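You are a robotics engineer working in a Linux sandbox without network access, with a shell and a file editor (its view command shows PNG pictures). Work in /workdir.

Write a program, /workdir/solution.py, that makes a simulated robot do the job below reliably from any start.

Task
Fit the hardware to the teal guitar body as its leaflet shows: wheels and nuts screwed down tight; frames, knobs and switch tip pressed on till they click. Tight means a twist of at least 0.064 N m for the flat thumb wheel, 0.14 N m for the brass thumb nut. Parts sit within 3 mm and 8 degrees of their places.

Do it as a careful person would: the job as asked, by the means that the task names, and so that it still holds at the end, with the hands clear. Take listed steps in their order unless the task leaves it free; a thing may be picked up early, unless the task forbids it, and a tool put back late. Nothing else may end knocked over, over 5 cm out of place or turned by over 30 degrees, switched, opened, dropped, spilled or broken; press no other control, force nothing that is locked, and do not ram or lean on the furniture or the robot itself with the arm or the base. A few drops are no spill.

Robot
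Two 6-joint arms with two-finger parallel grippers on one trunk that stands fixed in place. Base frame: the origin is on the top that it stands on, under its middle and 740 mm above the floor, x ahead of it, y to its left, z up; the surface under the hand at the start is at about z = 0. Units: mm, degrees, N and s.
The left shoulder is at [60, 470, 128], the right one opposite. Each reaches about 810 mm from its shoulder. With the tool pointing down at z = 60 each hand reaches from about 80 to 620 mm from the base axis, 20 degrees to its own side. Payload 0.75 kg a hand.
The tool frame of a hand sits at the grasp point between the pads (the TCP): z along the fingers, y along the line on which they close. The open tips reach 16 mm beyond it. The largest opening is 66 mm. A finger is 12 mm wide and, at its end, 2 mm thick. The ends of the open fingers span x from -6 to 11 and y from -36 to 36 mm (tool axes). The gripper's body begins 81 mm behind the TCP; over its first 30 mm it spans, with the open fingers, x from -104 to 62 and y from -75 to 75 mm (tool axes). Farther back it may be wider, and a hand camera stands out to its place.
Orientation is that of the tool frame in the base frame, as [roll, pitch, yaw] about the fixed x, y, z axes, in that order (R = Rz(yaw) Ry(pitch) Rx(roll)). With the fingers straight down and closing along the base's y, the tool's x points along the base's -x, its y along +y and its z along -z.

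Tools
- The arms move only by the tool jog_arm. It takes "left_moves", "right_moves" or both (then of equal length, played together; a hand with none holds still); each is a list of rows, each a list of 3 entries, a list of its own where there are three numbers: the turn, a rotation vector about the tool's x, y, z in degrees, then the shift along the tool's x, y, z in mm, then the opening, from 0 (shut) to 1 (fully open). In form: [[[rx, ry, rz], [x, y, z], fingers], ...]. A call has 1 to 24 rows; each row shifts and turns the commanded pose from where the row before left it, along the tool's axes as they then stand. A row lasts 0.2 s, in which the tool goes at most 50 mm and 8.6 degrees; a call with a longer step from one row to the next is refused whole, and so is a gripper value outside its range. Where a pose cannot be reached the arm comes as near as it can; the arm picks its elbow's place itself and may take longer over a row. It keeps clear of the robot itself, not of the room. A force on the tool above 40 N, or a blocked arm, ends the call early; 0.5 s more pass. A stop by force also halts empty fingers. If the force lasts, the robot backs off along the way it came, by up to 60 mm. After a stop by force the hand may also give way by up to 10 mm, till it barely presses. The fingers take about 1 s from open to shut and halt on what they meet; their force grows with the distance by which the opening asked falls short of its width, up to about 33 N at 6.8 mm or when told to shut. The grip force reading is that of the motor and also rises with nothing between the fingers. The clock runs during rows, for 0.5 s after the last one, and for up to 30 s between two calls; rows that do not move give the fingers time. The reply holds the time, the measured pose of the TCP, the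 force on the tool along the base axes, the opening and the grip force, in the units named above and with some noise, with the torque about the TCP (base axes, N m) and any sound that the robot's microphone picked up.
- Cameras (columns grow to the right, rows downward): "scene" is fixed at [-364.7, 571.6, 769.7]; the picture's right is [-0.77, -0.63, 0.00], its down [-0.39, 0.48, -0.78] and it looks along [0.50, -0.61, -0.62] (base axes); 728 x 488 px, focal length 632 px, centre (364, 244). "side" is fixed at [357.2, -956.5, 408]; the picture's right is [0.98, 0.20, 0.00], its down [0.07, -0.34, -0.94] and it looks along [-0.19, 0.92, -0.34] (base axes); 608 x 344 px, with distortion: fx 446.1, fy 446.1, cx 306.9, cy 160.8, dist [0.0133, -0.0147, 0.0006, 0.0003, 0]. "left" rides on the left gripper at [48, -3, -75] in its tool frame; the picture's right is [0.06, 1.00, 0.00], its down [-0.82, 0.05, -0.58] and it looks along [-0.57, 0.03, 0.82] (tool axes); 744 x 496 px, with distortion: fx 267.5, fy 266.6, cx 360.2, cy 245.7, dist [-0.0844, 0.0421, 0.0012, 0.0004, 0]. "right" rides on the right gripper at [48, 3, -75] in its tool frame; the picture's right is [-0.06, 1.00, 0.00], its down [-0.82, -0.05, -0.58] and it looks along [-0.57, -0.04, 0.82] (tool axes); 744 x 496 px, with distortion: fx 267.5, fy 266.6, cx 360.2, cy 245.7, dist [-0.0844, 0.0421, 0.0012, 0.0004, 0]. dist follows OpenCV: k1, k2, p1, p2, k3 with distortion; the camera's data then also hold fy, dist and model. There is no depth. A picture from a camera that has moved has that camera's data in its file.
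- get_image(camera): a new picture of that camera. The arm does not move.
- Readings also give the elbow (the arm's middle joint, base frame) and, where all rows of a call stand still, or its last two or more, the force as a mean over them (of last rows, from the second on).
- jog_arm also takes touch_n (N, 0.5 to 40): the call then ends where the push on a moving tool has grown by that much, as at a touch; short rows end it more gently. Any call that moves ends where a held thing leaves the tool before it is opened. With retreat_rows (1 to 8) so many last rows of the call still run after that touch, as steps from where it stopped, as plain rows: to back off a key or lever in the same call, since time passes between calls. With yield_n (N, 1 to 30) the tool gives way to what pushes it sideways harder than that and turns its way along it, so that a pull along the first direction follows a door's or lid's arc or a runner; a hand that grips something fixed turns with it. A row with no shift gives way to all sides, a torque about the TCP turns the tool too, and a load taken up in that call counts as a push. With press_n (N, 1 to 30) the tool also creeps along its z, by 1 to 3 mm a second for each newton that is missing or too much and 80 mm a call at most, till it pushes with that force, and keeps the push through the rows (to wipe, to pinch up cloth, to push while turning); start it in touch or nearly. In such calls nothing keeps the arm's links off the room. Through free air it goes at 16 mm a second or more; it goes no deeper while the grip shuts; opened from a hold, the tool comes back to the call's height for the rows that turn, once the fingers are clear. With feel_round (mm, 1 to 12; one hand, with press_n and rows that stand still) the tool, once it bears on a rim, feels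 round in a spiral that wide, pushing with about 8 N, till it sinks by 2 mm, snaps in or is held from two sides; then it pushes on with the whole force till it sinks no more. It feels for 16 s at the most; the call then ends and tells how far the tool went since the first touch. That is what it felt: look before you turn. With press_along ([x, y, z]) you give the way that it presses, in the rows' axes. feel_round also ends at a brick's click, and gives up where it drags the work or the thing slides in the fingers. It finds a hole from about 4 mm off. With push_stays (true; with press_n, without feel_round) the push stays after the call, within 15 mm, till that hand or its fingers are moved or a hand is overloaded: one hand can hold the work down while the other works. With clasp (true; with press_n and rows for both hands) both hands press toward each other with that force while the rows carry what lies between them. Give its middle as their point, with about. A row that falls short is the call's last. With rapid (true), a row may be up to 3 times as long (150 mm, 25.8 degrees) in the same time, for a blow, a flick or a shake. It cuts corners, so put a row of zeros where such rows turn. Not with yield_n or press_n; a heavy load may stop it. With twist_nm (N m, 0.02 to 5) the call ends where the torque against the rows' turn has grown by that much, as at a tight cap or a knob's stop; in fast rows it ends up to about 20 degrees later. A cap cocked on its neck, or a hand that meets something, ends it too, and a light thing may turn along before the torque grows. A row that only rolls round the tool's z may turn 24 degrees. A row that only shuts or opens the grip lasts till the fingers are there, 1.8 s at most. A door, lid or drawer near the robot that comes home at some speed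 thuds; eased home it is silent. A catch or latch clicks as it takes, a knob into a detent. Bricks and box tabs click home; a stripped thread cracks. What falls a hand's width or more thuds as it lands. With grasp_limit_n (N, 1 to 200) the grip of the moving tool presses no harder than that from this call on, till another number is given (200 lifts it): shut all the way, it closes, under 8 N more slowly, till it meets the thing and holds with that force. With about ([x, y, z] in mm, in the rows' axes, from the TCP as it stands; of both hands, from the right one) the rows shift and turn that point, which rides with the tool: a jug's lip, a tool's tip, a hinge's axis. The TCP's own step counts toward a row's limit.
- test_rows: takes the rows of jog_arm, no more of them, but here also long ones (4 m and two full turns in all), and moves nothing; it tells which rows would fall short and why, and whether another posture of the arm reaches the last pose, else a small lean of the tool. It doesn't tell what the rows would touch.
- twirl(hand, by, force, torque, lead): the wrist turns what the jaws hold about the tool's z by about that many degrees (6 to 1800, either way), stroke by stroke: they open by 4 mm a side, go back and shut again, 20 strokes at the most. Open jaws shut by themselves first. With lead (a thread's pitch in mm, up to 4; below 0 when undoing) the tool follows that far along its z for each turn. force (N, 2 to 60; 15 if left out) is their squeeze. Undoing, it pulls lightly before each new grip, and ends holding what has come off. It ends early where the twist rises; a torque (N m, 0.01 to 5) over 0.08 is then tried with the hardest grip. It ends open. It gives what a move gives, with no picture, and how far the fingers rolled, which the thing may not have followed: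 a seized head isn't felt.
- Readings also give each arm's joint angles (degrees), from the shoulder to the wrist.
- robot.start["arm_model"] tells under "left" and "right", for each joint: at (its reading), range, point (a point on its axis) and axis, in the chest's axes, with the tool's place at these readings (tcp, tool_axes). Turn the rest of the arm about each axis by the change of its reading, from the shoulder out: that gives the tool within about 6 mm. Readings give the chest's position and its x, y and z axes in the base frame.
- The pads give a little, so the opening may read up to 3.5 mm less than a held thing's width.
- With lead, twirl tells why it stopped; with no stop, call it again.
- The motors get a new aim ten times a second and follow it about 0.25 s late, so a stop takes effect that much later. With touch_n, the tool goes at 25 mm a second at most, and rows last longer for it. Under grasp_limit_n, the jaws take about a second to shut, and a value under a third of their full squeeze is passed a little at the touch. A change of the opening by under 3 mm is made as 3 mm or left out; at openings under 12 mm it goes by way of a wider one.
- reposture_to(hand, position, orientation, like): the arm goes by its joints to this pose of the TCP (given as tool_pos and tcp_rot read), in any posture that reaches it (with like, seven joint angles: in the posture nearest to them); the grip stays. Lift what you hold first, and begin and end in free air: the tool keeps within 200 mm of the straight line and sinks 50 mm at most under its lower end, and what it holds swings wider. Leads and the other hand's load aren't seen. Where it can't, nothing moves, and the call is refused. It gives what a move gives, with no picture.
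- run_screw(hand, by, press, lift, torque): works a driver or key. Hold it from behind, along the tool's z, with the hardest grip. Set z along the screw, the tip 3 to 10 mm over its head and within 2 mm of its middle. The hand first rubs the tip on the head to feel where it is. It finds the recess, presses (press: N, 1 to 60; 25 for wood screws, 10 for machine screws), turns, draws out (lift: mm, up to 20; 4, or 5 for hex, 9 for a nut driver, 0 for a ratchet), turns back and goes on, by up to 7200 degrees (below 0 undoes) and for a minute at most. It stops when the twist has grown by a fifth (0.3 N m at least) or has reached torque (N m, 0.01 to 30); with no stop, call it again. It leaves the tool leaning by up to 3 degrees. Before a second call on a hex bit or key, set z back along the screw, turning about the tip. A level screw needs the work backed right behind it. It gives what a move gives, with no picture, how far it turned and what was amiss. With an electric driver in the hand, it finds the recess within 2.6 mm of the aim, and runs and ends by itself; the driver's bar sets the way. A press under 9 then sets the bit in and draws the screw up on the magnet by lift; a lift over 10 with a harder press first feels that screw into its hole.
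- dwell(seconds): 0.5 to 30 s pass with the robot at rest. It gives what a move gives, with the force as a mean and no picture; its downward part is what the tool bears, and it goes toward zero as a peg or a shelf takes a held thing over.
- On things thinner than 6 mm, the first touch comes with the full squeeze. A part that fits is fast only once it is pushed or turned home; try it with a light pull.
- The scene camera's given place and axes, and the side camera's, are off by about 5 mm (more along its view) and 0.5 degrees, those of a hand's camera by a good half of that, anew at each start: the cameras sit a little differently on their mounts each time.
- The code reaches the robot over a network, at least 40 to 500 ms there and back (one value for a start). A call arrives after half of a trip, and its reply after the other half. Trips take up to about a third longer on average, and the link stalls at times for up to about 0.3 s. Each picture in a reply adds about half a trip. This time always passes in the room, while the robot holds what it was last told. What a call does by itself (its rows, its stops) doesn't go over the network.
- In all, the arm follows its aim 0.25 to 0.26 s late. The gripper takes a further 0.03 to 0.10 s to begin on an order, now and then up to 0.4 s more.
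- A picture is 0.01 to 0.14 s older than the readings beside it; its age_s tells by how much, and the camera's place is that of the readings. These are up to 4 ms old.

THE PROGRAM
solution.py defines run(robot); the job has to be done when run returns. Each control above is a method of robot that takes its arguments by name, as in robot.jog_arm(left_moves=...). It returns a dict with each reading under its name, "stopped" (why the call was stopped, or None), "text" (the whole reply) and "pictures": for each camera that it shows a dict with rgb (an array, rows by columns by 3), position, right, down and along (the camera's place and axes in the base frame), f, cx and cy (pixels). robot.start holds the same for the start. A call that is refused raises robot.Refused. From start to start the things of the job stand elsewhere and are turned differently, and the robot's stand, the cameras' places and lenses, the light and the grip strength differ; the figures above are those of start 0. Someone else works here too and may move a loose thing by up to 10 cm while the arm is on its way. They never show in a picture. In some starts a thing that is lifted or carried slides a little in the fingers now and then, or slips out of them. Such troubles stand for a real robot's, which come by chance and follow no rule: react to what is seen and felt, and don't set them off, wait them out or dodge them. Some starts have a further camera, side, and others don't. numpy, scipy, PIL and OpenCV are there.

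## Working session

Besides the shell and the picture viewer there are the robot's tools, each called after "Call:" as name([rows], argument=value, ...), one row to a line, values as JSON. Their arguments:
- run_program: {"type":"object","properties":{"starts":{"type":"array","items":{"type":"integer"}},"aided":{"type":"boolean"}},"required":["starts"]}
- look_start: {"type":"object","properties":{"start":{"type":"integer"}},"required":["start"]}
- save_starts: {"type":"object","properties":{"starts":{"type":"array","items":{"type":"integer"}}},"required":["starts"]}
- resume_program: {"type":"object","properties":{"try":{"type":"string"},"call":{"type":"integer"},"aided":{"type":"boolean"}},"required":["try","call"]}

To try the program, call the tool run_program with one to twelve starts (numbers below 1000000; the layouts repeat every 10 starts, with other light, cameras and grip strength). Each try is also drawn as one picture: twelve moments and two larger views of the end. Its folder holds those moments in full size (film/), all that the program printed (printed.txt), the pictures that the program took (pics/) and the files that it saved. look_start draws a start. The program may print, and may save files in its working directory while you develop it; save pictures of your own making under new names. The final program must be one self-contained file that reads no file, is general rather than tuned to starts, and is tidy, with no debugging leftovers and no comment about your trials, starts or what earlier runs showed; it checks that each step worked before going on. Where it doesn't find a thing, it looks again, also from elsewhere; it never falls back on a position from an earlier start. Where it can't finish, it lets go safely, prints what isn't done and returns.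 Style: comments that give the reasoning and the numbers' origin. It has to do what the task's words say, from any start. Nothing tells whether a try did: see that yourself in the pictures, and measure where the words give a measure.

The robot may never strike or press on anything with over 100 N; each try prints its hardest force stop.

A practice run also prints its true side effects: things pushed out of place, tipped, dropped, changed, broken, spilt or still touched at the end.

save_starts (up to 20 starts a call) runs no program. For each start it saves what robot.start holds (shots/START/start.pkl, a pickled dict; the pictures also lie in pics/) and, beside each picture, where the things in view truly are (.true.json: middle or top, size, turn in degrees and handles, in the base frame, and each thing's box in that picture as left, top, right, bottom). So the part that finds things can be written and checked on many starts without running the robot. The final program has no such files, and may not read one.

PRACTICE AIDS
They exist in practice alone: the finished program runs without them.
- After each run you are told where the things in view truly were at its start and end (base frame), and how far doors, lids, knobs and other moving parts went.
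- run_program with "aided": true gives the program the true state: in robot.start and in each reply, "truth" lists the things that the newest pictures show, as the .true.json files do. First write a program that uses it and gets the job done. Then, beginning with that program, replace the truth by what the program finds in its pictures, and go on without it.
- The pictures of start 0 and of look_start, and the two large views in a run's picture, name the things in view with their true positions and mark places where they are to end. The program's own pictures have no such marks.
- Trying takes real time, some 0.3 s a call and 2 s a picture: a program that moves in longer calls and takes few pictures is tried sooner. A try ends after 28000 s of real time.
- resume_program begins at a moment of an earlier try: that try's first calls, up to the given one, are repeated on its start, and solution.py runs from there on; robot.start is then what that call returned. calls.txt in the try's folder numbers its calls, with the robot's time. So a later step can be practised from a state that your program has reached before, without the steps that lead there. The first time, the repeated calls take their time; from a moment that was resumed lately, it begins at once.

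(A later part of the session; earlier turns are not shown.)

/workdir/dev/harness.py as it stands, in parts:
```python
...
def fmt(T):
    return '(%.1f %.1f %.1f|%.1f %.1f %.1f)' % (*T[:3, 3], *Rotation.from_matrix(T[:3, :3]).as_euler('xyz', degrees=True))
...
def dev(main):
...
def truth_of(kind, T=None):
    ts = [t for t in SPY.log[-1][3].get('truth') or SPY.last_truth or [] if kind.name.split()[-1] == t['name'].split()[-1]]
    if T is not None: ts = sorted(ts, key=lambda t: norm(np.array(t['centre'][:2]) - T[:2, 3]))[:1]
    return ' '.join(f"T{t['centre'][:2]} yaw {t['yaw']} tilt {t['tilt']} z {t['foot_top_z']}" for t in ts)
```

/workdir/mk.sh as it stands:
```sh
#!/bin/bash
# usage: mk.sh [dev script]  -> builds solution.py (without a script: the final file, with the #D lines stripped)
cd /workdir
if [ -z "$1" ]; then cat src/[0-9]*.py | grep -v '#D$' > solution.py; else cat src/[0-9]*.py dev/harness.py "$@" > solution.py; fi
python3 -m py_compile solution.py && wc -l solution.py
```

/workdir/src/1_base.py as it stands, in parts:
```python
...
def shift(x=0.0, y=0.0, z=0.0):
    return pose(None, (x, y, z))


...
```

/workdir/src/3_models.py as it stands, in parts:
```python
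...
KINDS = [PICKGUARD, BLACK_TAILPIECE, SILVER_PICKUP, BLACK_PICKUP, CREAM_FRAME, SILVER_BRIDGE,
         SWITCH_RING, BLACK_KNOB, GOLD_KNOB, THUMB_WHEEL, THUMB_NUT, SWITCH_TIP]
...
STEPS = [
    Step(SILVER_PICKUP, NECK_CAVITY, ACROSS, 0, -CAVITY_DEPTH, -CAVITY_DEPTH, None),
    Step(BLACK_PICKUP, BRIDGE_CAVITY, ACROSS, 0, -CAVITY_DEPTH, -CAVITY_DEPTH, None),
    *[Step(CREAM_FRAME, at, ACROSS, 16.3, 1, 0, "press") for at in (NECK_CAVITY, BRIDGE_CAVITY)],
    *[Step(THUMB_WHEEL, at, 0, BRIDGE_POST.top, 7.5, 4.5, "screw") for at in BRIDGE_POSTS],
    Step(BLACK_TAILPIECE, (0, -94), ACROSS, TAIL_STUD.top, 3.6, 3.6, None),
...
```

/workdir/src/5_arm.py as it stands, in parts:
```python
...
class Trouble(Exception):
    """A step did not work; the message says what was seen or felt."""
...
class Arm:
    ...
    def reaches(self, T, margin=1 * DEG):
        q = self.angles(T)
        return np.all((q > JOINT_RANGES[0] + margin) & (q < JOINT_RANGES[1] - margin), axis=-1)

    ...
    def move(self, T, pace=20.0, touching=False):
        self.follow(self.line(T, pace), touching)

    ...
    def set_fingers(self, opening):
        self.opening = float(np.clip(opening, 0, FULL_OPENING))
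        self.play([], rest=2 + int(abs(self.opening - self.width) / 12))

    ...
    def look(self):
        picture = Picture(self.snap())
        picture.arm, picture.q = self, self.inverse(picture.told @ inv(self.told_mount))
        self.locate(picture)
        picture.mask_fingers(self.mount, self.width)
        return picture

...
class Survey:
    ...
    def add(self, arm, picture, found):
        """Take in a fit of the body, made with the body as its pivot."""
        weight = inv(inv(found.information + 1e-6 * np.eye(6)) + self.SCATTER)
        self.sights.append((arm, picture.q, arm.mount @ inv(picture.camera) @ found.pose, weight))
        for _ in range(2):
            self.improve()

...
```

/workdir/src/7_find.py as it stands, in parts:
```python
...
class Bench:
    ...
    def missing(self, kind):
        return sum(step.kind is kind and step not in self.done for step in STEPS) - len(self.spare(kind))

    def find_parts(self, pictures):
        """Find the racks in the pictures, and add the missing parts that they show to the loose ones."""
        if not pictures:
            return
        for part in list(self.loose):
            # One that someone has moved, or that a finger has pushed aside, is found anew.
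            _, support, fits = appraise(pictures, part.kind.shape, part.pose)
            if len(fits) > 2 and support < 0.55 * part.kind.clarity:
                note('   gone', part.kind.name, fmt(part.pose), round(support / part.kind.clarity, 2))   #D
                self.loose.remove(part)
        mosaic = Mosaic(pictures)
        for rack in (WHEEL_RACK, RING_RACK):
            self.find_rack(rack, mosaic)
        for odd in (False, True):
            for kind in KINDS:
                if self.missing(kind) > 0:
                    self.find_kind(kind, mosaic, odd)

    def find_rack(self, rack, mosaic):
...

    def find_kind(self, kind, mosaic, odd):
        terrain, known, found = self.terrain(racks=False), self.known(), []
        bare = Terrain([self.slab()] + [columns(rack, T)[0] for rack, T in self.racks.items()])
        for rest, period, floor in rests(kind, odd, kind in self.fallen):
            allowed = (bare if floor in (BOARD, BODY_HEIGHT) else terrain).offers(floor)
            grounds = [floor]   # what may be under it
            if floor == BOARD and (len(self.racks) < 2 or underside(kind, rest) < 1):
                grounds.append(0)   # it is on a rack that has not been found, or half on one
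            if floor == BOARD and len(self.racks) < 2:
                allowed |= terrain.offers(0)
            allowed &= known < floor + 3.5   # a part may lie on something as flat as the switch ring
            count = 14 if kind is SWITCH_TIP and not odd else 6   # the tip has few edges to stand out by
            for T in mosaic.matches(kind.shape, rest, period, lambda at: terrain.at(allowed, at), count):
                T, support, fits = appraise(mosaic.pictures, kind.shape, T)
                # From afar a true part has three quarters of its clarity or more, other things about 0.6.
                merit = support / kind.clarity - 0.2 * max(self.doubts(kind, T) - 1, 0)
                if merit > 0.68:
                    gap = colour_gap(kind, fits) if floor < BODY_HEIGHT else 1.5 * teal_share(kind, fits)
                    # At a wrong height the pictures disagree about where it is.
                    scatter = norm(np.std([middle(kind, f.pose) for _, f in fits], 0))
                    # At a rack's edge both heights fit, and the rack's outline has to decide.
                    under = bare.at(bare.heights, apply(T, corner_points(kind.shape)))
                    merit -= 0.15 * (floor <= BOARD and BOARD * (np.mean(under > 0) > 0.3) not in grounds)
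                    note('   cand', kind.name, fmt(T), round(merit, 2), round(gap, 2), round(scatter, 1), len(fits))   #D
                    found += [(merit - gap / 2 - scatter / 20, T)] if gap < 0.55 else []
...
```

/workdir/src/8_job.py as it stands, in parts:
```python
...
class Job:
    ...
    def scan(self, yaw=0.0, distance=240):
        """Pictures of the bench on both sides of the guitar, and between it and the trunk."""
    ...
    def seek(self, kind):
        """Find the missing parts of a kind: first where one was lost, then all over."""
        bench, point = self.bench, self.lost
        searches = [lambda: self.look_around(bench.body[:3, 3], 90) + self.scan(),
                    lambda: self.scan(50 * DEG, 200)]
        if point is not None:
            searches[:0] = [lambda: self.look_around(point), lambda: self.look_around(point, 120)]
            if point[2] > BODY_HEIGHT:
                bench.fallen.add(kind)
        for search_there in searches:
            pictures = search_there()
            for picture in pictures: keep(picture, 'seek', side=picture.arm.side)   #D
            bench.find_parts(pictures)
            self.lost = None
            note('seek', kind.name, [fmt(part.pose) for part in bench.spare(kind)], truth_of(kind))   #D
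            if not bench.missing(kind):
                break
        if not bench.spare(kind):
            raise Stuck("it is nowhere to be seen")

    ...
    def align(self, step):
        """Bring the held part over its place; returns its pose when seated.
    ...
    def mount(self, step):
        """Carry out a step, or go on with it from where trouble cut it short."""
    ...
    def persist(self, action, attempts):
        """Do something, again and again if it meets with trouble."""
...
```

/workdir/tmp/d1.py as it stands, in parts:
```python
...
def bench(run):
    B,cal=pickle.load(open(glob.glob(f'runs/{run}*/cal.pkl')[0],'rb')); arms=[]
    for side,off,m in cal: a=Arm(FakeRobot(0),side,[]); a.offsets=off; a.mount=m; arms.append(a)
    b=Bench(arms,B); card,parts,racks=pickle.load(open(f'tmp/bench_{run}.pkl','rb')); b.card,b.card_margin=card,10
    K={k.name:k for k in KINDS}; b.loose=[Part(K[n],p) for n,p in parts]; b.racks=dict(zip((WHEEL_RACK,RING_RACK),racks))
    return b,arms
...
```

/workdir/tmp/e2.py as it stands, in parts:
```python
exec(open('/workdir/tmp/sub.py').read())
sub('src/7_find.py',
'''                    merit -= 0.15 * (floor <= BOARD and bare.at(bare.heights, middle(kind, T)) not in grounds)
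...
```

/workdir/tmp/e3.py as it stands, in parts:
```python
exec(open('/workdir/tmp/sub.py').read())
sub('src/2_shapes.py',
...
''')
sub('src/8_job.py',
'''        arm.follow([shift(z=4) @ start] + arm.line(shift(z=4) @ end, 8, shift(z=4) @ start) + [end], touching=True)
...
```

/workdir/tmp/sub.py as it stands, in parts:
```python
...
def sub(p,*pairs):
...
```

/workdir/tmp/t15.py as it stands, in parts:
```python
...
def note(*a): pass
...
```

```bash
cd /workdir; cp -r src old/src_ctx12; cat tmp/sub.py; cat > tmp/e1.py <<'E'
exec(open('tmp/sub.py').read())
sub('src/7_find.py',
'''    def find_parts(self, pictures):
        """Find the racks in the pictures, and add the missing parts that they show to the loose ones."""''',
'''    def find_parts(self, pictures, last_resort=False):
        """Find the racks in the pictures, and add the missing parts that they show to the loose ones."""''',
'''        for odd in (False, True):
            for kind in KINDS:
                if self.missing(kind) > 0:
                    self.find_kind(kind, mosaic, odd)
''',
'''        # From afar a true part mostly has three quarters of its clarity or more, other things about 0.6.
        # As a last resort those get a close look too.
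        for odd, least in [(False, 0.68), (True, 0.68)] + [(False, 0.58)] * last_resort:
            for kind in KINDS:
                if self.missing(kind) > 0:
                    self.find_kind(kind, mosaic, odd, least)
''',
'def find_kind(self, kind, mosaic, odd):','def find_kind(self, kind, mosaic, odd, least):',
'''                # From afar a true part has three quarters of its clarity or more, other things about 0.6.
''','',
'if merit > 0.68:','if merit > least:')
sub('src/8_job.py','bench.find_parts(pictures)\n            self.lost','bench.find_parts(pictures, last_resort=search_there is searches[-1])\n            self.lost')
E
python3 tmp/e1.py; diff -r old/src_ctx12 src; cat src/3_models.py | sed -n 1,155p
```

```text
import os; os.chdir('/workdir')
def sub(p,*pairs):
    s=open(p).read()
    for a,b in zip(pairs[::2],pairs[1::2]):
        if isinstance(a,tuple):
            i=s.index(a[0]); j=s.index(a[1],i) if a[1] else len(s); s=s[:i]+b+s[j:]
        else:
            assert a in s,a; s=s.replace(a,b)
    open(p,'w').write(s)
diff -r old/src_ctx12/7_find.py src/7_find.py
357c357
<     def find_parts(self, pictures):
---
>     def find_parts(self, pictures, last_resort=False):
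370c370,372
<         for odd in (False, True):
---
>         # From afar a true part mostly has three quarters of its clarity or more, other things about 0.6.
>         # As a last resort those get a close look too.
>         for odd, least in [(False, 0.68), (True, 0.68)] + [(False, 0.58)] * last_resort:
373c375
<                     self.find_kind(kind, mosaic, odd)
---
>                     self.find_kind(kind, mosaic, odd, least)
391c393
<     def find_kind(self, kind, mosaic, odd):
---
>     def find_kind(self, kind, mosaic, odd, least):
405d406
<                 # From afar a true part has three quarters of its clarity or more, other things about 0.6.
407c408
<                 if merit > 0.68:
---
>                 if merit > least:
diff -r old/src_ctx12/8_job.py src/8_job.py
139c139
<             bench.find_parts(pictures)
---
>             bench.find_parts(pictures, last_resort=search_there is searches[-1])


# ---------------------------------------------------------------- the guitar
# All sizes were measured from hand-camera pictures.  The body's frame has its origin on the
# top face in the middle of the bridge cavity, y toward the neck and x toward the switch side.

BODY_HEIGHT = 42.0
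OUTLINE = [
    (-34.6, 185.3), (-36.2, 184.3), (-39, 177.2), (-43, 163.8), (-47, 156.2), (-54.8, 160.3),
    (-58.9, 168.2), (-63.6, 177.8), (-72.9, 189.7), (-100.9, 187.7), (-112.8, 175.1),
    (-117.9, 159.4), (-120.8, 138.4), (-117.4, 107.8), (-109.3, 86.2), (-105.9, 63),
    (-114.9, 36.9), (-129.1, 18.5), (-143.9, -7.4), (-152.2, -38.1), (-153.2, -61.2),
    (-152.1, -83.5), (-146.9, -116.1), (-131, -141.1), (-109.9, -157.2), (-83, -170.8),
    (-57.2, -169.1), (-42.7, -162.2), (-9.6, -146), (17.6, -144), (37.9, -150.5),
    (70.4, -164.4), (88.9, -170), (108.3, -165.6), (123.6, -151.7), (134.6, -139.8),
    (148.2, -112.5), (149.8, -88.4), (148.4, -63.8), (146.6, -34.9), (129.4, 16.6),
    (118.6, 32.6), (101.8, 60.8), (101.3, 89), (111.3, 110.2), (121, 130.7), (125.9, 161.9),
    (119.9, 192.9), (109.8, 214.8), (100.1, 222.8), (81.6, 224), (69.7, 214.5), (64.7, 201.1),
    (62.2, 191.3), (56.2, 177.1), (53, 174.6), (44.2, 178.4), (36.8, 185.8), (34.6, 187.9)]
NECK_POCKET = [(27.3, 186), (27.3, 127.8), (-27.3, 127.8), (-27.3, 186)]
NECK_CAVITY, BRIDGE_CAVITY = (0, 86), (0, 0)
CAVITY_DEPTH = 17.7
BRIDGE_POSTS = [(-37, -46), (37, -46)]
TAIL_STUDS = [(-41, -94), (41, -94)]
POTS = [(-90, 10), (-110, -36), (-107, -85), (-83, -130)]   # from the neck to the tail
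GUARD_PINS = [(-68, 70), (-74, 134)]
SWITCH = (90, 156)

Post = namedtuple("Post", "base_radius shoulder radius top")
BRIDGE_POST = Post(6.0, 4.5, 2.45, 23.2)
TAIL_STUD = Post(7.5, 3.6, 2.9, 24.4)
POT = Post(6.6, 2.5, 2.95, 12.2)
GUARD_PIN = Post(7.0, 7.5, 3.0, 13.3)
SWITCH_LEVER = Post(6.0, 7.5, 2.15, 18.6)


def body_outline(step):
    knots = np.r_[0, np.cumsum(norm(np.diff(OUTLINE, axis=0), axis=1))]
    curve, t = CubicSpline(knots, OUTLINE), np.arange(4, knots[-1] - 4, step)
    directions = curve(t, 1) / norm(curve(t, 1), axis=1)[:, None]
    return np.c_[curve(t), 0 * t], np.c_[directions, 0 * t]


def body_shape():
    marks = [body_outline(3.5), along_edges(NECK_POCKET, 0.0, 3.0, closed=False)]
    marks += [along_edges(rectangle(72, 40, at), 0.0, 3.0) for at in (NECK_CAVITY, BRIDGE_CAVITY)]
    solids = []
    for post, places in ((BRIDGE_POST, BRIDGE_POSTS), (TAIL_STUD, TAIL_STUDS), (POT, POTS),
                         (GUARD_PIN, GUARD_PINS), (SWITCH_LEVER, [SWITCH])):
        for at in places:
            # A base's wall mirrors the lacquer, so only its top rim makes a sure edge.
            if post is POT:
                a = np.arange(6) * np.pi / 3
                corners = at + post.base_radius * np.c_[np.cos(a), np.sin(a)]
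                solids.append(Prism(corners, 0, post.shoulder, edges="top"))
            else:
                solids.append(Cylinder(post.base_radius, 0, post.shoulder, at, edges="top"))
            solids.append(Cylinder(post.radius, post.shoulder, post.top - 0.6, at, edges="sides"))
    return Shape(solids, marks)


BODY = body_shape()


# ---------------------------------------------------------------- the parts
# A part's frame has its origin in the middle of its underside, z up and y along its length.

def washer_shape(radius, height, hole, edges="top foot sides"):
    return Shape([Cylinder(radius, 0, height, edges=edges)],
                 [along_circle(hole, height)], [along_circle(hole, 0)])


def plate_shape(corners, height, hole, holes, edges="top foot sides", marks=()):
    return Shape([Prism(corners, 0, height, edges)],
                 [along_circle(hole, height, at) for at in holes] + list(marks),
                 [along_circle(hole, 0, at) for at in holes])


def frame_shape():
    outer, inner, height = (47.2, 90), (39.6, 71.6), 9
    bars = [Prism(rectangle(3.8, 90, (side * 21.7, 0)), 0, height, "") for side in (-1, 1)]
    bars += [Prism(rectangle(47.2, 9.2, (0, side * 40.4)), 0, height, "") for side in (-1, 1)]
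    return Shape(bars, [along_edges(rectangle(*size), z)
                        for size in (outer, inner) for z in (0, height)])


POLES = Shape([Prism(rectangle(37.5, 69.6), 0, 34, "")],
              [along_circle(2.35, 34, (x, y)) for x in (-9, 9) for y in np.linspace(-25.4, 25.4, 6)])
PICKUP = Shape([Prism(rectangle(37.5, 69.6), 0, 34)], POLES.marks)
FRAME = frame_shape()
WHEEL = washer_shape(9.5, 6, 2.85)
NUT = washer_shape(9.5, 11.7, 3.2)
RING = washer_shape(17.4, 3, 6.45, "top")
BRIDGE = plate_shape(rectangle(13.7, 89.7), 11, 3.2, [(0, -37), (0, 37)])
TAILPIECE = plate_shape(rectangle(18.7, 103.7), 12, 3.7, [(0, -41), (0, 41)])
GUARD = plate_shape([(18.1, -50), (18.1, 50), (-10.9, 50), (-22.9, 35.7), (-13.1, -38), (-1.2, -50)],
                    3, 3.7, [(5.1, -30), (-0.9, 34)], "top")
KNOB = Shape([Cylinder(12.6, 0, 13), Cylinder(11, 13, 15.7, edges="top")], [], [along_circle(3.3, 0)])
TIP = Shape([Cylinder(6.3, 0, 16.5, edges="foot sides"),
             Cone(6.3, 16.5, 21, edges="top sides", top_radius=3.55)], [], [along_circle(2.3, 0)])

# width lies between the jaws and grip is the pads' height over the underside.  spins counts the
# turns about z that leave a part the same; a round one is tried in 24.  colour is what tint()
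# gives for it, clarity is the share of its edges that a close picture shows as a rule, and perch
# is its height over the board of its rack.
Kind = namedtuple("Kind", "name shape width length height grip spins colour clarity perch")
ROUND = 24
SILVER, BLACK, YELLOW = (0.4, 0.45), (-0.7, 0.45), (0.1, -0.6)
PICKGUARD = Kind("pickguard", GUARD, 36, 100, 3, 2, 1, SILVER, 0.95, 8)
BLACK_TAILPIECE = Kind("tailpiece", TAILPIECE, 18.7, 103.7, 12, 7.5, 2, BLACK, 0.85, 0)
SILVER_PICKUP = Kind("silver pickup", PICKUP, 37.5, 69.6, 34, 27, 2, SILVER, 0.7, 0)
BLACK_PICKUP = Kind("black pickup", PICKUP, 37.5, 69.6, 34, 27, 2, BLACK, 0.85, 0)
CREAM_FRAME = Kind("pickup frame", FRAME, 47.2, 90, 9, 8.5, 2, (-0.15, 0.05), 0.8, 0)
SILVER_BRIDGE = Kind("bridge", BRIDGE, 13.7, 89.7, 14, 7.5, 2, SILVER, 0.85, 0)
SWITCH_RING = Kind("switch ring", RING, 34.8, 34.8, 3, 3, ROUND, BLACK, 0.75, 8)
BLACK_KNOB = Kind("black knob", KNOB, 25.2, 25.2, 15.7, 7.5, ROUND, BLACK, 0.72, 0)
GOLD_KNOB = Kind("gold knob", KNOB, 25.2, 25.2, 15.7, 7.5, ROUND, YELLOW, 0.72, 0)
THUMB_WHEEL = Kind("thumb wheel", WHEEL, 19, 19, 6, 4.5, ROUND, SILVER, 0.85, 6)
THUMB_NUT = Kind("thumb nut", NUT, 19, 19, 11.7, 7, ROUND, YELLOW, 0.9, 0)
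SWITCH_TIP = Kind("switch tip", TIP, 12.6, 12.6, 21, 11, ROUND, (0.4, 0.25), 0.82, 0)
# Large things are sought first, as a small shape can match a piece of one.
KINDS = [PICKGUARD, BLACK_TAILPIECE, SILVER_PICKUP, BLACK_PICKUP, CREAM_FRAME, SILVER_BRIDGE,
         SWITCH_RING, BLACK_KNOB, GOLD_KNOB, THUMB_WHEEL, THUMB_NUT, SWITCH_TIP]

# A rack shows by its board.  That looks the same when turned round, so pegs are put at both ends.
BOARD = 6
WHEEL_RACK = Shape([Prism(rectangle(168, 105), 0, BOARD, "top")]
                   + [Cylinder(2.5, BOARD, 18, (x, y), "") for x in (-59, 0, 59) for y in (-27.5, 27.5)]
                   + [Cylinder(2.5, BOARD, 18, (x, 0), "") for x in (-57, 57)])
RING_RACK = Shape([Prism(rectangle(190, 52), 0, BOARD, "top"), Prism(rectangle(158, 16), BOARD, 13, "")])

# The leaflet's card has its origin in the middle of its foot and x up its face.
CARD_WIDTH, CARD_LENGTH, CARD_SLOPE = 420, 304, 60 * DEG
CARD = Shape([Prism(rectangle(CARD_LENGTH, CARD_WIDTH, (CARD_LENGTH / 2, 0)), -1, 0, "top")])


# ---------------------------------------------------------------- the leaflet's steps
# Heights are of a part's underside over the body's top: entry where it first meets its post or
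# cavity, rest where it stops without being pressed or turned, seat where it ends.

Step = namedtuple("Step", "kind at yaw entry rest seat finish")
ACROSS = np.pi / 2
STEPS = [
    Step(SILVER_PICKUP, NECK_CAVITY, ACROSS, 0, -CAVITY_DEPTH, -CAVITY_DEPTH, None),
    Step(BLACK_PICKUP, BRIDGE_CAVITY, ACROSS, 0, -CAVITY_DEPTH, -CAVITY_DEPTH, None),
    *[Step(CREAM_FRAME, at, ACROSS, 16.3, 1, 0, "press") for at in (NECK_CAVITY, BRIDGE_CAVITY)],
    *[Step(THUMB_WHEEL, at, 0, BRIDGE_POST.top, 7.5, 4.5, "screw") for at in BRIDGE_POSTS],
    Step(BLACK_TAILPIECE, (0, -94), ACROSS, TAIL_STUD.top, 3.6, 3.6, None),
    Step(SILVER_BRIDGE, (0, -46), ACROSS, BRIDGE_POST.top, 10.3, 10.3, None),
    *[Step(THUMB_NUT, at, 0, TAIL_STUD.top, 21.6, 15.6, "screw") for at in TAIL_STUDS],
    Step(SWITCH_RING, SWITCH, 0, SWITCH_LEVER.shoulder, 0, 0, None),
    Step(PICKGUARD, (-73.1, 100), 0, GUARD_PIN.top, 7.5, 7.5, None),
    Step(SWITCH_TIP, SWITCH, 0, SWITCH_LEVER.top, 8.3, 7.5, "press"),
    *[Step(BLACK_KNOB, at, 0, POT.top, 3.3, 2.5, "press") for at in POTS[2:]],
    *[Step(GOLD_KNOB, at, 0, POT.top, 3.3, 2.5, "press") for at in POTS[:2]]]
```

```bash
cd /workdir; cat src/6_plan.py
```

```text
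# ---------------------------------------------------------------- room for the hand

def block(*ranges, step=20):
    axes = [np.linspace(a, b, int((b - a) / step) + 2) for a, b in ranges]
    return np.stack(np.meshgrid(*axes), -1).reshape(-1, 3)


# Behind the fingers (tool axes): their rail, the camera, the housing opposite it, the wrist.
HAND_POINTS = np.vstack([block((-45, 62), (-75, 75), (-111, -81)), block((36, 62), (-15, 15), (-81, -68)),
                         block((-104, -45), (-25, 25), (-111, -84)),
                         block((-125, -45), (-25, 25), (-160, -111), step=28),
                         block((-35, 35), (-35, 35), (-235, -111), step=40)])


def finger_points(opening):
    """The fingers are wedges that widen all round from a tip of 9 by 2 mm."""
    return np.array([(x, side * (opening / 2 + y), 16.2 - s)
                     for s in (0, 4, 9, 15, 22, 30, 40, 52, 66, 82)
                     for x in np.linspace(-1 - 0.36 * s, 8 + 0.2 * s, 3)
                     for y in (0.1 * s, min(1.9 + 0.457 * s, 34)) for side in (-1, 1)])


def corner_points(shape):
    return np.vstack([rim[0] for solid in shape.solids for rim in (solid.top, solid.foot)])


def underside(kind, T):
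    return apply(T, corner_points(kind.shape))[:, 2].min()


def middle(kind, T):
    return apply(T, (0, 0, kind.height / 2))


def columns(shape, T):
    """Height and plan outline of each of a shape's solids."""
    solids = [apply(T, np.vstack([solid.top[0], solid.foot[0]])) for solid in shape.solids]
    return [(p[:, 2].max(), cv2.convexHull(p[:, :2].astype(np.float32))[:, 0]) for p in solids]


class Terrain:
    """A height map of all that the hand has to stay above.

    Nothing on the bench overhangs, so from a pose that is clear the way straight up is too.
    """

    CELL, CORNER, SIZE = 2.0, np.array([-300, -900]), (600, 900)

    def __init__(self, columns):
        heights = np.zeros(self.SIZE, np.float32)
        for height, outline in sorted(columns, key=lambda column: column[0]):
            cv2.fillPoly(heights, [self.cells(np.asarray(outline))[:, ::-1].copy()], float(height))
        # Things are grown by 2 mm for the fingers, which the camera guides, and by 10 mm for the rest.
        self.heights, self.near, self.wide = heights, self.grown(heights, 2), self.grown(heights, 10)

    def grown(self, heights, radius):
        n = 2 * int(radius / self.CELL) + 1
        return cv2.dilate(heights, cv2.getStructuringElement(cv2.MORPH_ELLIPSE, (n, n)))

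    def cells(self, points):
        cells = np.round((points[..., :2] - self.CORNER) / self.CELL).astype(np.int32)
        return cells.clip(0, np.array(self.SIZE, np.int32) - 1)

    def at(self, heights, points):
        cells = self.cells(np.asarray(points))
        return heights[cells[..., 0], cells[..., 1]]

    def offers(self, floor):
        """A map of where there is something to lie on at this height, give or take 10 mm sideways."""
        return self.grown((np.abs(self.heights - floor) < 2.5).astype(np.uint8), 10) > 0

    def room(self, heights, poses, points):
        """For each of an array of poses, the least height of its points over a map."""
        rooms = []
        for some in np.array_split(poses, len(poses) // 500 + 1):
            placed = points @ some[:, :3, :3].transpose(0, 2, 1) + some[:, None, :3, 3]
            rooms.append((placed[..., 2] - self.at(heights, placed)).min(1))
        return np.concatenate(rooms)


def raised(poses, heights):
    poses = poses.copy()
    poses[..., 2, 3] += heights
    return poses


def alike(tools, T):
    """Which of an array of poses are within 12 mm and 12 degrees of T."""
    traces = (tools[..., :3, :3] * T[:3, :3]).sum((-2, -1))
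    return (traces > 1 + 2 * np.cos(12 * DEG)) & (norm(tools[..., :3, 3] - T[:3, 3], axis=-1) < 12)


def strain(arm, tools, rise=0):
    """How ill each of an array of poses suits the arm; infinite if it, or rise above it, is out of reach.

    Small steps are coarse with the elbow stretched or the wrist straight, and with the elbow
    folded the hand is close to the arm's own foot.
    """
    q = arm.angles(raised(tools, rise)) / DEG
    cost = ((55 - q[:, 2]).clip(0) / 22) ** 2 + ((35 - q[:, 4]).clip(0) / 15) ** 2
    cost += ((q[:, 2] - 135).clip(0) / 15) ** 2
    cost += (q[:, 5] / 400) ** 2 + ((np.abs(q[:, 0]) - 68).clip(0) / 6) ** 2
    reached = arm.reaches(tools, 3 * DEG) & arm.reaches(raised(tools, rise), 3 * DEG)
    return np.where(reached, cost, np.inf)


def effort(arm, terrain, kind, tools, opening, rise):
    """The cost of working at each of an array of tool poses, and how far to stay above it.

    A slanting hand sees less well from where its camera is, and a crowded one may touch things.
    The fingertips keep 2.5 mm over what a part lies on, as they sink a little on shutting and
    would bear in its stead; a thin part leaves less room for that.
    """
    clearance = min(2.5, (kind.height - 2.5) / 2.6)
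    cost, lift = np.full(len(tools), np.inf), np.zeros(len(tools))
    some = (tools[:, 2, 2] < -np.cos(58 * DEG)) & (np.abs(tools[:, 2, 1]) < np.sin(37 * DEG))
    cost[some] = strain(arm, tools[some], rise)
    some = np.isfinite(cost)
    T, fingers = tools[some], finger_points(opening)
    lift[some] = (clearance - terrain.room(terrain.near, T, fingers)).clip(0)
    crowding = (-1.5 - terrain.room(terrain.wide, T, fingers)).clip(0, 8)
    headroom = terrain.room(terrain.wide, T, HAND_POINTS) + lift[some]
    slant, roll = np.arccos((-T[:, 2, 2]).clip(-1, 1)) / DEG, np.arcsin(T[:, 2, 1]) / DEG
    cost[some] += ((slant / 25) ** 2 + (roll / 10) ** 2 + (-T[:, 2, 0]).clip(0)
                   + lift[some] / 10 + (lift[some] - MOST_LIFT).clip(0) ** 2 + crowding / 8
                   + ((20 - headroom).clip(0) / 12) ** 2 + np.where(headroom < 6, np.inf, 0))
    return cost, lift


@lru_cache(None)
def grips(kind):
    """Tool poses in a part's axes: jaws across its width, at all slants about the closing line."""
    sides = (1, -1) if kind.spins == 1 else (1,)
    return np.array([shift(z=kind.grip) @ turn(2, side * np.pi / 2) @ turn(1, pitch * DEG)
                     @ DOWN @ shift(*-PAD)
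                     for side in sides for pitch in range(-180, 180, 5)])


# By how much the jaws are wider than a part: to take it, to let it go, and at the least.
OPEN_GAP, RELEASE_GAP, SHUT_GAP = 14, 9, 3
PICK_RISE = 40      # from this far above its grip the camera finds a part
HOVERS = (32, 18, 9)   # from these heights over its place the camera guides a held part
MOST_LIFT = 3.5     # any higher than its grip, the pads would hardly cover a part
# A part that lies at start is taken at the tool pose pick, with the jaws open to opening and a
# width of span between them.  purpose is "fit", "regrip" or "shove"; it is put down at goal.
Transfer = namedtuple("Transfer", "cost arm start pick opening span goal purpose")


class Holds:
    """The ways to hold a part that lies at T: a row for each grip, a column for each of its spins."""

    def __init__(self, arm, terrain, kind, T, gap=OPEN_GAP, rise=PICK_RISE):
        self.kind, self.parts = kind, spun(kind, T)
        cost, lift = effort(arm, terrain, kind, self.tools.reshape(-1, 4, 4), kind.width + gap, rise)
        cost[lift > MOST_LIFT] = np.inf
        self.cost, self.lift = (a.reshape(-1, kind.spins).astype(np.float32) for a in (cost, lift))

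    @property
    def tools(self):
        return self.parts[None] @ grips(self.kind)[:, None]


def transfer(kind, picks, places, purpose):
    """The best arm and grip, from each arm's holds where the part is and where it is to be."""
    totals = {arm: picks[arm].cost.min(1) + places[arm].cost.min(1) for arm in picks}
    arm = min(totals, key=lambda arm: totals[arm].min())
    here, there, grip = picks[arm], places[arm], totals[arm].argmin()
    i, j = here.cost[grip].argmin(), there.cost[grip].argmin()
    pick = shift(z=max(here.lift[grip, i], there.lift[grip, j])) @ here.parts[i] @ grips(kind)[grip]
    return Transfer(totals[arm][grip], arm, here.parts[i], pick,
                    min(kind.width + OPEN_GAP, FULL_OPENING), kind.width, there.parts[j], purpose)


def spun(kind, T):
    """The pose T turned in every way that leaves the part the same."""
    return np.array([T @ turn(2, 2 * np.pi * i / kind.spins) for i in range(kind.spins)])


def lying(kind):
    return shift(z=kind.width / 2) @ turn(0, np.pi / 2) @ shift(z=-kind.height / 2)


def free_spots(terrain, kind):
    """Poses on the bare bench in which a part may be put down for a new grip."""
    yaws = np.arange(0, 2 * np.pi / kind.spins, 30 * DEG)
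    rests = [turn(2, yaw) for yaw in yaws]
    if kind.spins == ROUND and kind.height > kind.width / 2:
        rests += [turn(2, yaw) @ lying(kind) for yaw in np.arange(12) * 30 * DEG]
    spots = np.array([shift(x + 330, y) @ rest for x, y in grid((180, 60), (420, 60)) for rest in rests])
    return spots[terrain.room(terrain.wide, spots, corner_points(kind.shape) * 1.3) > -3]


def onward_costs(stops, places):
    """The cost of the way to a part's place from each of many spots, by way of up to two others."""
    def by_grip(holds):
        return np.concatenate([each.cost.min(1) for each in holds.values()])

    costs, from_hand = np.array([by_grip(holds) for holds in stops]), by_grip(places)
    for _ in range(3):
        from_spot = (costs + from_hand).min(1)
        from_hand = np.minimum(from_hand, (costs + from_spot[:, None]).min(0) + DETOUR)
    return from_spot


def plan(arms, bench, part, step):
    """The next transfer of a part toward a step's place: straight there, or to a spot for a new grip."""
    kind, terrain, goal = part.kind, bench.terrain(without=part), bench.seat(step)

    def each(T, *options):
        return {arm: Holds(arm, terrain, kind, T, *options) for arm in arms}

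    picks, places = each(part.pose), each(goal, SHUT_GAP, step.entry - step.seat + HOVERS[0])
    # The hand has to turn about a thread's axis, and a part twists out of a slanting grip when pressed.
    steepest = {"screw": 2, "press": 22, None: 90}[step.finish] * DEG
    for arm in arms:
        places[arm].cost[places[arm].tools[..., 2, 2] > -np.cos(steepest)] = np.inf
        picks[arm].cost[:] += bench.mistrust(picks[arm].tools)
        if kind is SWITCH_RING and RING_RACK in bench.racks and part.pose[2, 3] > BOARD + 4:
            # The ribs under the ring reach its rim, and jaws that caught them would lift the whole
            # rack.  They leave the most room for jaws that close across the rack.
            picks[arm].cost[:] += 30 * (picks[arm].tools[..., :3, 1] @ bench.racks[RING_RACK][:3, 0]) ** 2
    stops = None
    for _ in range(30):
        best = transfer(kind, picks, places, "fit")
        if best.cost > DETOUR + 1 and any(np.isfinite(here.cost).any() for here in picks.values()):
            stops = stops or [each(spot) for spot in free_spots(terrain, kind)]
            for holds, onward in zip(stops, onward_costs(stops, places)):
                first = transfer(kind, picks, holds, "regrip")
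                if first.cost + DETOUR + onward < best.cost:
                    best = first._replace(cost=first.cost + DETOUR + onward)
        if not np.isfinite(best.cost) or best.arm.allows(best.pick):
            return best
        here = picks[best.arm]
        here.cost[alike(here.tools, best.pick)] = np.inf   # the robot itself is in the way
    return best._replace(cost=np.inf)


def pinches(kind, T):
    """Rough grips on a part, askew or off its middle: their cost, tool poses, opening and span."""
    z = max(apply(T, (0, 0, kind.grip))[2], middle(kind, T)[2])
    pieces = [kind.shape] + [Shape([bar]) for bar in kind.shape.solids if kind is CREAM_FRAME]
    slants = np.array([turn(2, flip) @ turn(1, pitch * DEG) @ DOWN @ shift(*-PAD)
                       for flip in (0, np.pi) for pitch in range(-55, 56, 5)])
    # A slanting finger passes beside the part for longer than it is wide: from first to last.
    fingers = np.array([apply(slant, finger_points(0)) for slant in slants])
    low = fingers[..., 0] * (z + fingers[..., 2] < apply(T, corner_points(kind.shape))[:, 2].max() + 2)
    first, last = low.min(1, keepdims=True) - 2, low.max(1, keepdims=True) + 2
    for piece in pieces:
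        rims = apply(T, corner_points(piece))
        centre, size, angle = cv2.minAreaRect(rims[:, :2].astype(np.float32))
        for yaw, (length, span) in ((angle, size), (angle + 90, size[::-1])):
            # Jaws that shut askew turn the part square.
            for askew in np.array([0, -18, 18, -27, 27, -35, 35, -45, 45, -55, 55]) * DEG:
                for along in (0, -0.25, 0.25, -0.4, 0.4) if length > 40 else (0, -0.25, 0.25):
                    at = standing(*centre, z, yaw * DEG) @ shift(along * length) @ turn(2, askew)
                    x, y, _ = apply(inv(at), rims).T
                    widths = 2 * (np.abs(y) * ((x > first) & (x < last))).max(1)
                    openings = 3 * np.ceil((widths.clip(span) + RELEASE_GAP) / 3)
                    for opening in np.unique(openings[openings <= FULL_OPENING]):
                        yield 8 * askew ** 2 + 4 * abs(along), at @ slants[openings == opening], opening, span


def plan_shove(arms, bench, part):
    """For a part that no proper grip fits: pinch it and draw it across the bench to a better spot."""
    kind, terrain, start = part.kind, bench.terrain(without=part), part.pose
    options = []
    for price, tools, opening, span in pinches(kind, start):
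        for arm in arms:
            cost, lift = effort(arm, terrain, kind, tools, opening, PICK_RISE)
            picks, cost = raised(tools, lift), cost + price + bench.mistrust(tools)
            options += [Transfer(cost[i], arm, start, picks[i], opening, span, None, "shove")
                        for i in np.nonzero(np.isfinite(cost) & (lift < MOST_LIFT))[0]]
    rims, spots = corner_points(kind.shape), []
    for step in grid((140, 20), (140, 20), (0, 1)):
        way = np.array([shift(*s * step) @ start for s in np.linspace(0.15, 1, 18)])
        if (30 < norm(step) < 150 and terrain.room(terrain.near, way, rims).min() > -3
                and terrain.room(terrain.wide, way[-1:], rims)[0] > -3):
            ease = min(Holds(arm, terrain, kind, way[-1]).cost.min() for arm in arms)
            spots.append((min(ease, 60 - step[0] / 10) + norm(step) / 50, step))
    spots.sort(key=lambda spot: spot[0])
    for option in sorted(options, key=lambda option: option.cost)[:300:5]:
        for _, step in spots if option.arm.allows(option.pick) else []:
            way = np.array([shift(*s * step) @ option.pick for s in np.linspace(0, 1, 12)])
            cost, lift = effort(option.arm, terrain, kind, way, option.opening, PICK_RISE)
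            if np.isfinite(cost).all() and lift.max() < MOST_LIFT and option.arm.allows(way[-1]):
                return option._replace(goal=shift(*step) @ start)
    return None


DETOUR = 3.0                    # the cost of putting a part down and taking it up again
TRAVEL_HEIGHT = 90              # 20 mm over the tallest of the guitar's hardware
SIGHT = np.array([-0.33, 0, 0.944])   # tool axes; toward the part of the picture that the fingers leave free


def viewpoint(arm, terrain, point, distance, yaw, pitch=0.0):
    """A tool pose from which the camera sees the point, as near as may be to a yaw and pitch."""
    turns = grid((180 * DEG, 15 * DEG), (40 * DEG, 10 * DEG))
    tools = np.array([turn(2, yaw + a) @ turn(1, pitch + b) @ DOWN for a, b in turns])
    tools[:, :3, 3] = point - tools[:, :3, :3] @ (arm.mount[:3, 3] + distance * SIGHT)
    cost = strain(arm, tools) / 4 + ((turns / (40 * DEG, 20 * DEG)) ** 2).sum(1)
    room = terrain.room(terrain.wide, tools, np.vstack([HAND_POINTS, finger_points(arm.opening)]))
    cost[room < 25] = np.inf
    for i in np.argsort(cost)[:12]:
        if np.isfinite(cost[i]) and arm.allows(tools[i]):
            return tools[i]
    raise NoWay("the camera cannot get to see it")


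def parking(arm):
    """Out of the other hand's way and clear of the work, near to where the hands start."""
    return standing(300, 380 * np.sign(arm.shoulder[1]), 220) @ DOWN


def travel(arm, terrain, T, load=np.zeros((0, 3))):
    """Go up, swing over and come down at T.  load has the points of a held part, in tool axes."""
    points = np.vstack([HAND_POINTS, finger_points(arm.opening), load])
    margin = np.array([0, 2, 6, 2, 4, 0]) * DEG

    def overhead(P):
        lack = max(TRAVEL_HEIGHT - apply(P, points)[:, 2].min(), 0)
        options = raised(np.array([P] * 11), np.linspace(lack, 0, 11))
        return options[np.argmax(np.r_[arm.reaches(options[:-1], margin), True])]

    up, over = overhead(arm.tool), overhead(T)
    first, last, park = arm.inverse(np.array([up, over, parking(arm)]))
    midway = arm.forward((first + last) / 2)
    # Near the leaflet there may be no room for the hand to roll; at its parking place there is.
    aside = [arm.forward(np.r_[park[:5], q[5]]) for q in (first, last)]
    for stops in ([], [shift(z=40) @ midway], [shift(z=90) @ midway], [parking(arm)], aside):
        q = arm.inverse(np.array([up] + stops + [over]))
        way = np.array([arm.forward(p) for a, b in zip(q, q[1:]) for p in np.linspace(a, b, 30)])
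        room = terrain.room(terrain.wide, way, points)
        if room.min() > min(12, room[0] - 1, room[-1] - 1) and all(arm.reaches(P) for P in stops):
            arm.follow(arm.line(up, 30) + stops + [over] + arm.line(T, 30, over))
            return
    raise NoWay("the hand has no clear way")
```

```bash
cd /workdir; cat > dev/drop.py <<'E'
# recovery test: every step's part is let fall once on the way up
def main(robot):
    job = Job(robot); dropped = set(); align = job.align
    seed = int(abs(robot.start['right_tool_pos'][0]) * 10 + abs(robot.start['left_force'][0]) * 10)
    def dropping(step):
        i = STEPS.index(step)
        if i not in dropped and i not in (2, 4, 8, 13, 15):
            dropped.add(i); arm = job.arm; h = (0, 70)[(seed + i) % 2]
            if h and arm.reaches(shift(z=h) @ arm.tool): arm.move(shift(z=h) @ arm.tool)
            arm.set_fingers(job.span + 8); arm.set_fingers(0); arm.look()
            note('DROP', 30 + h, fmt(arm.tool), truth_of(step.kind, arm.tool))
            raise Trouble('dropped')
        return align(step)
    job.align = dropping
    try:
        job.persist(job.survey, 3)
        job.persist(lambda: job.bench.find_parts(job.scan()), 3)
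        for step in STEPS:
            try: job.persist(lambda: job.mount(step), 6)
            except Trouble as t:
                note('FAILED', t); print('failed', STEPS.index(step), t)
                job.persist(job.withdraw, 3)
                job.bench.done.append(step); job.placed, job.thread, job.lost = False, None, None
        job.persist(job.withdraw, 3)
    finally:
        if job.bench: pickle.dump((job.bench.body, [(a.side, a.offsets, a.mount) for a in job.arms]), open('cal.pkl', 'wb'))
run = dev(main)
E
./mk.sh dev/drop.py
```

```text
2484 solution.py
```

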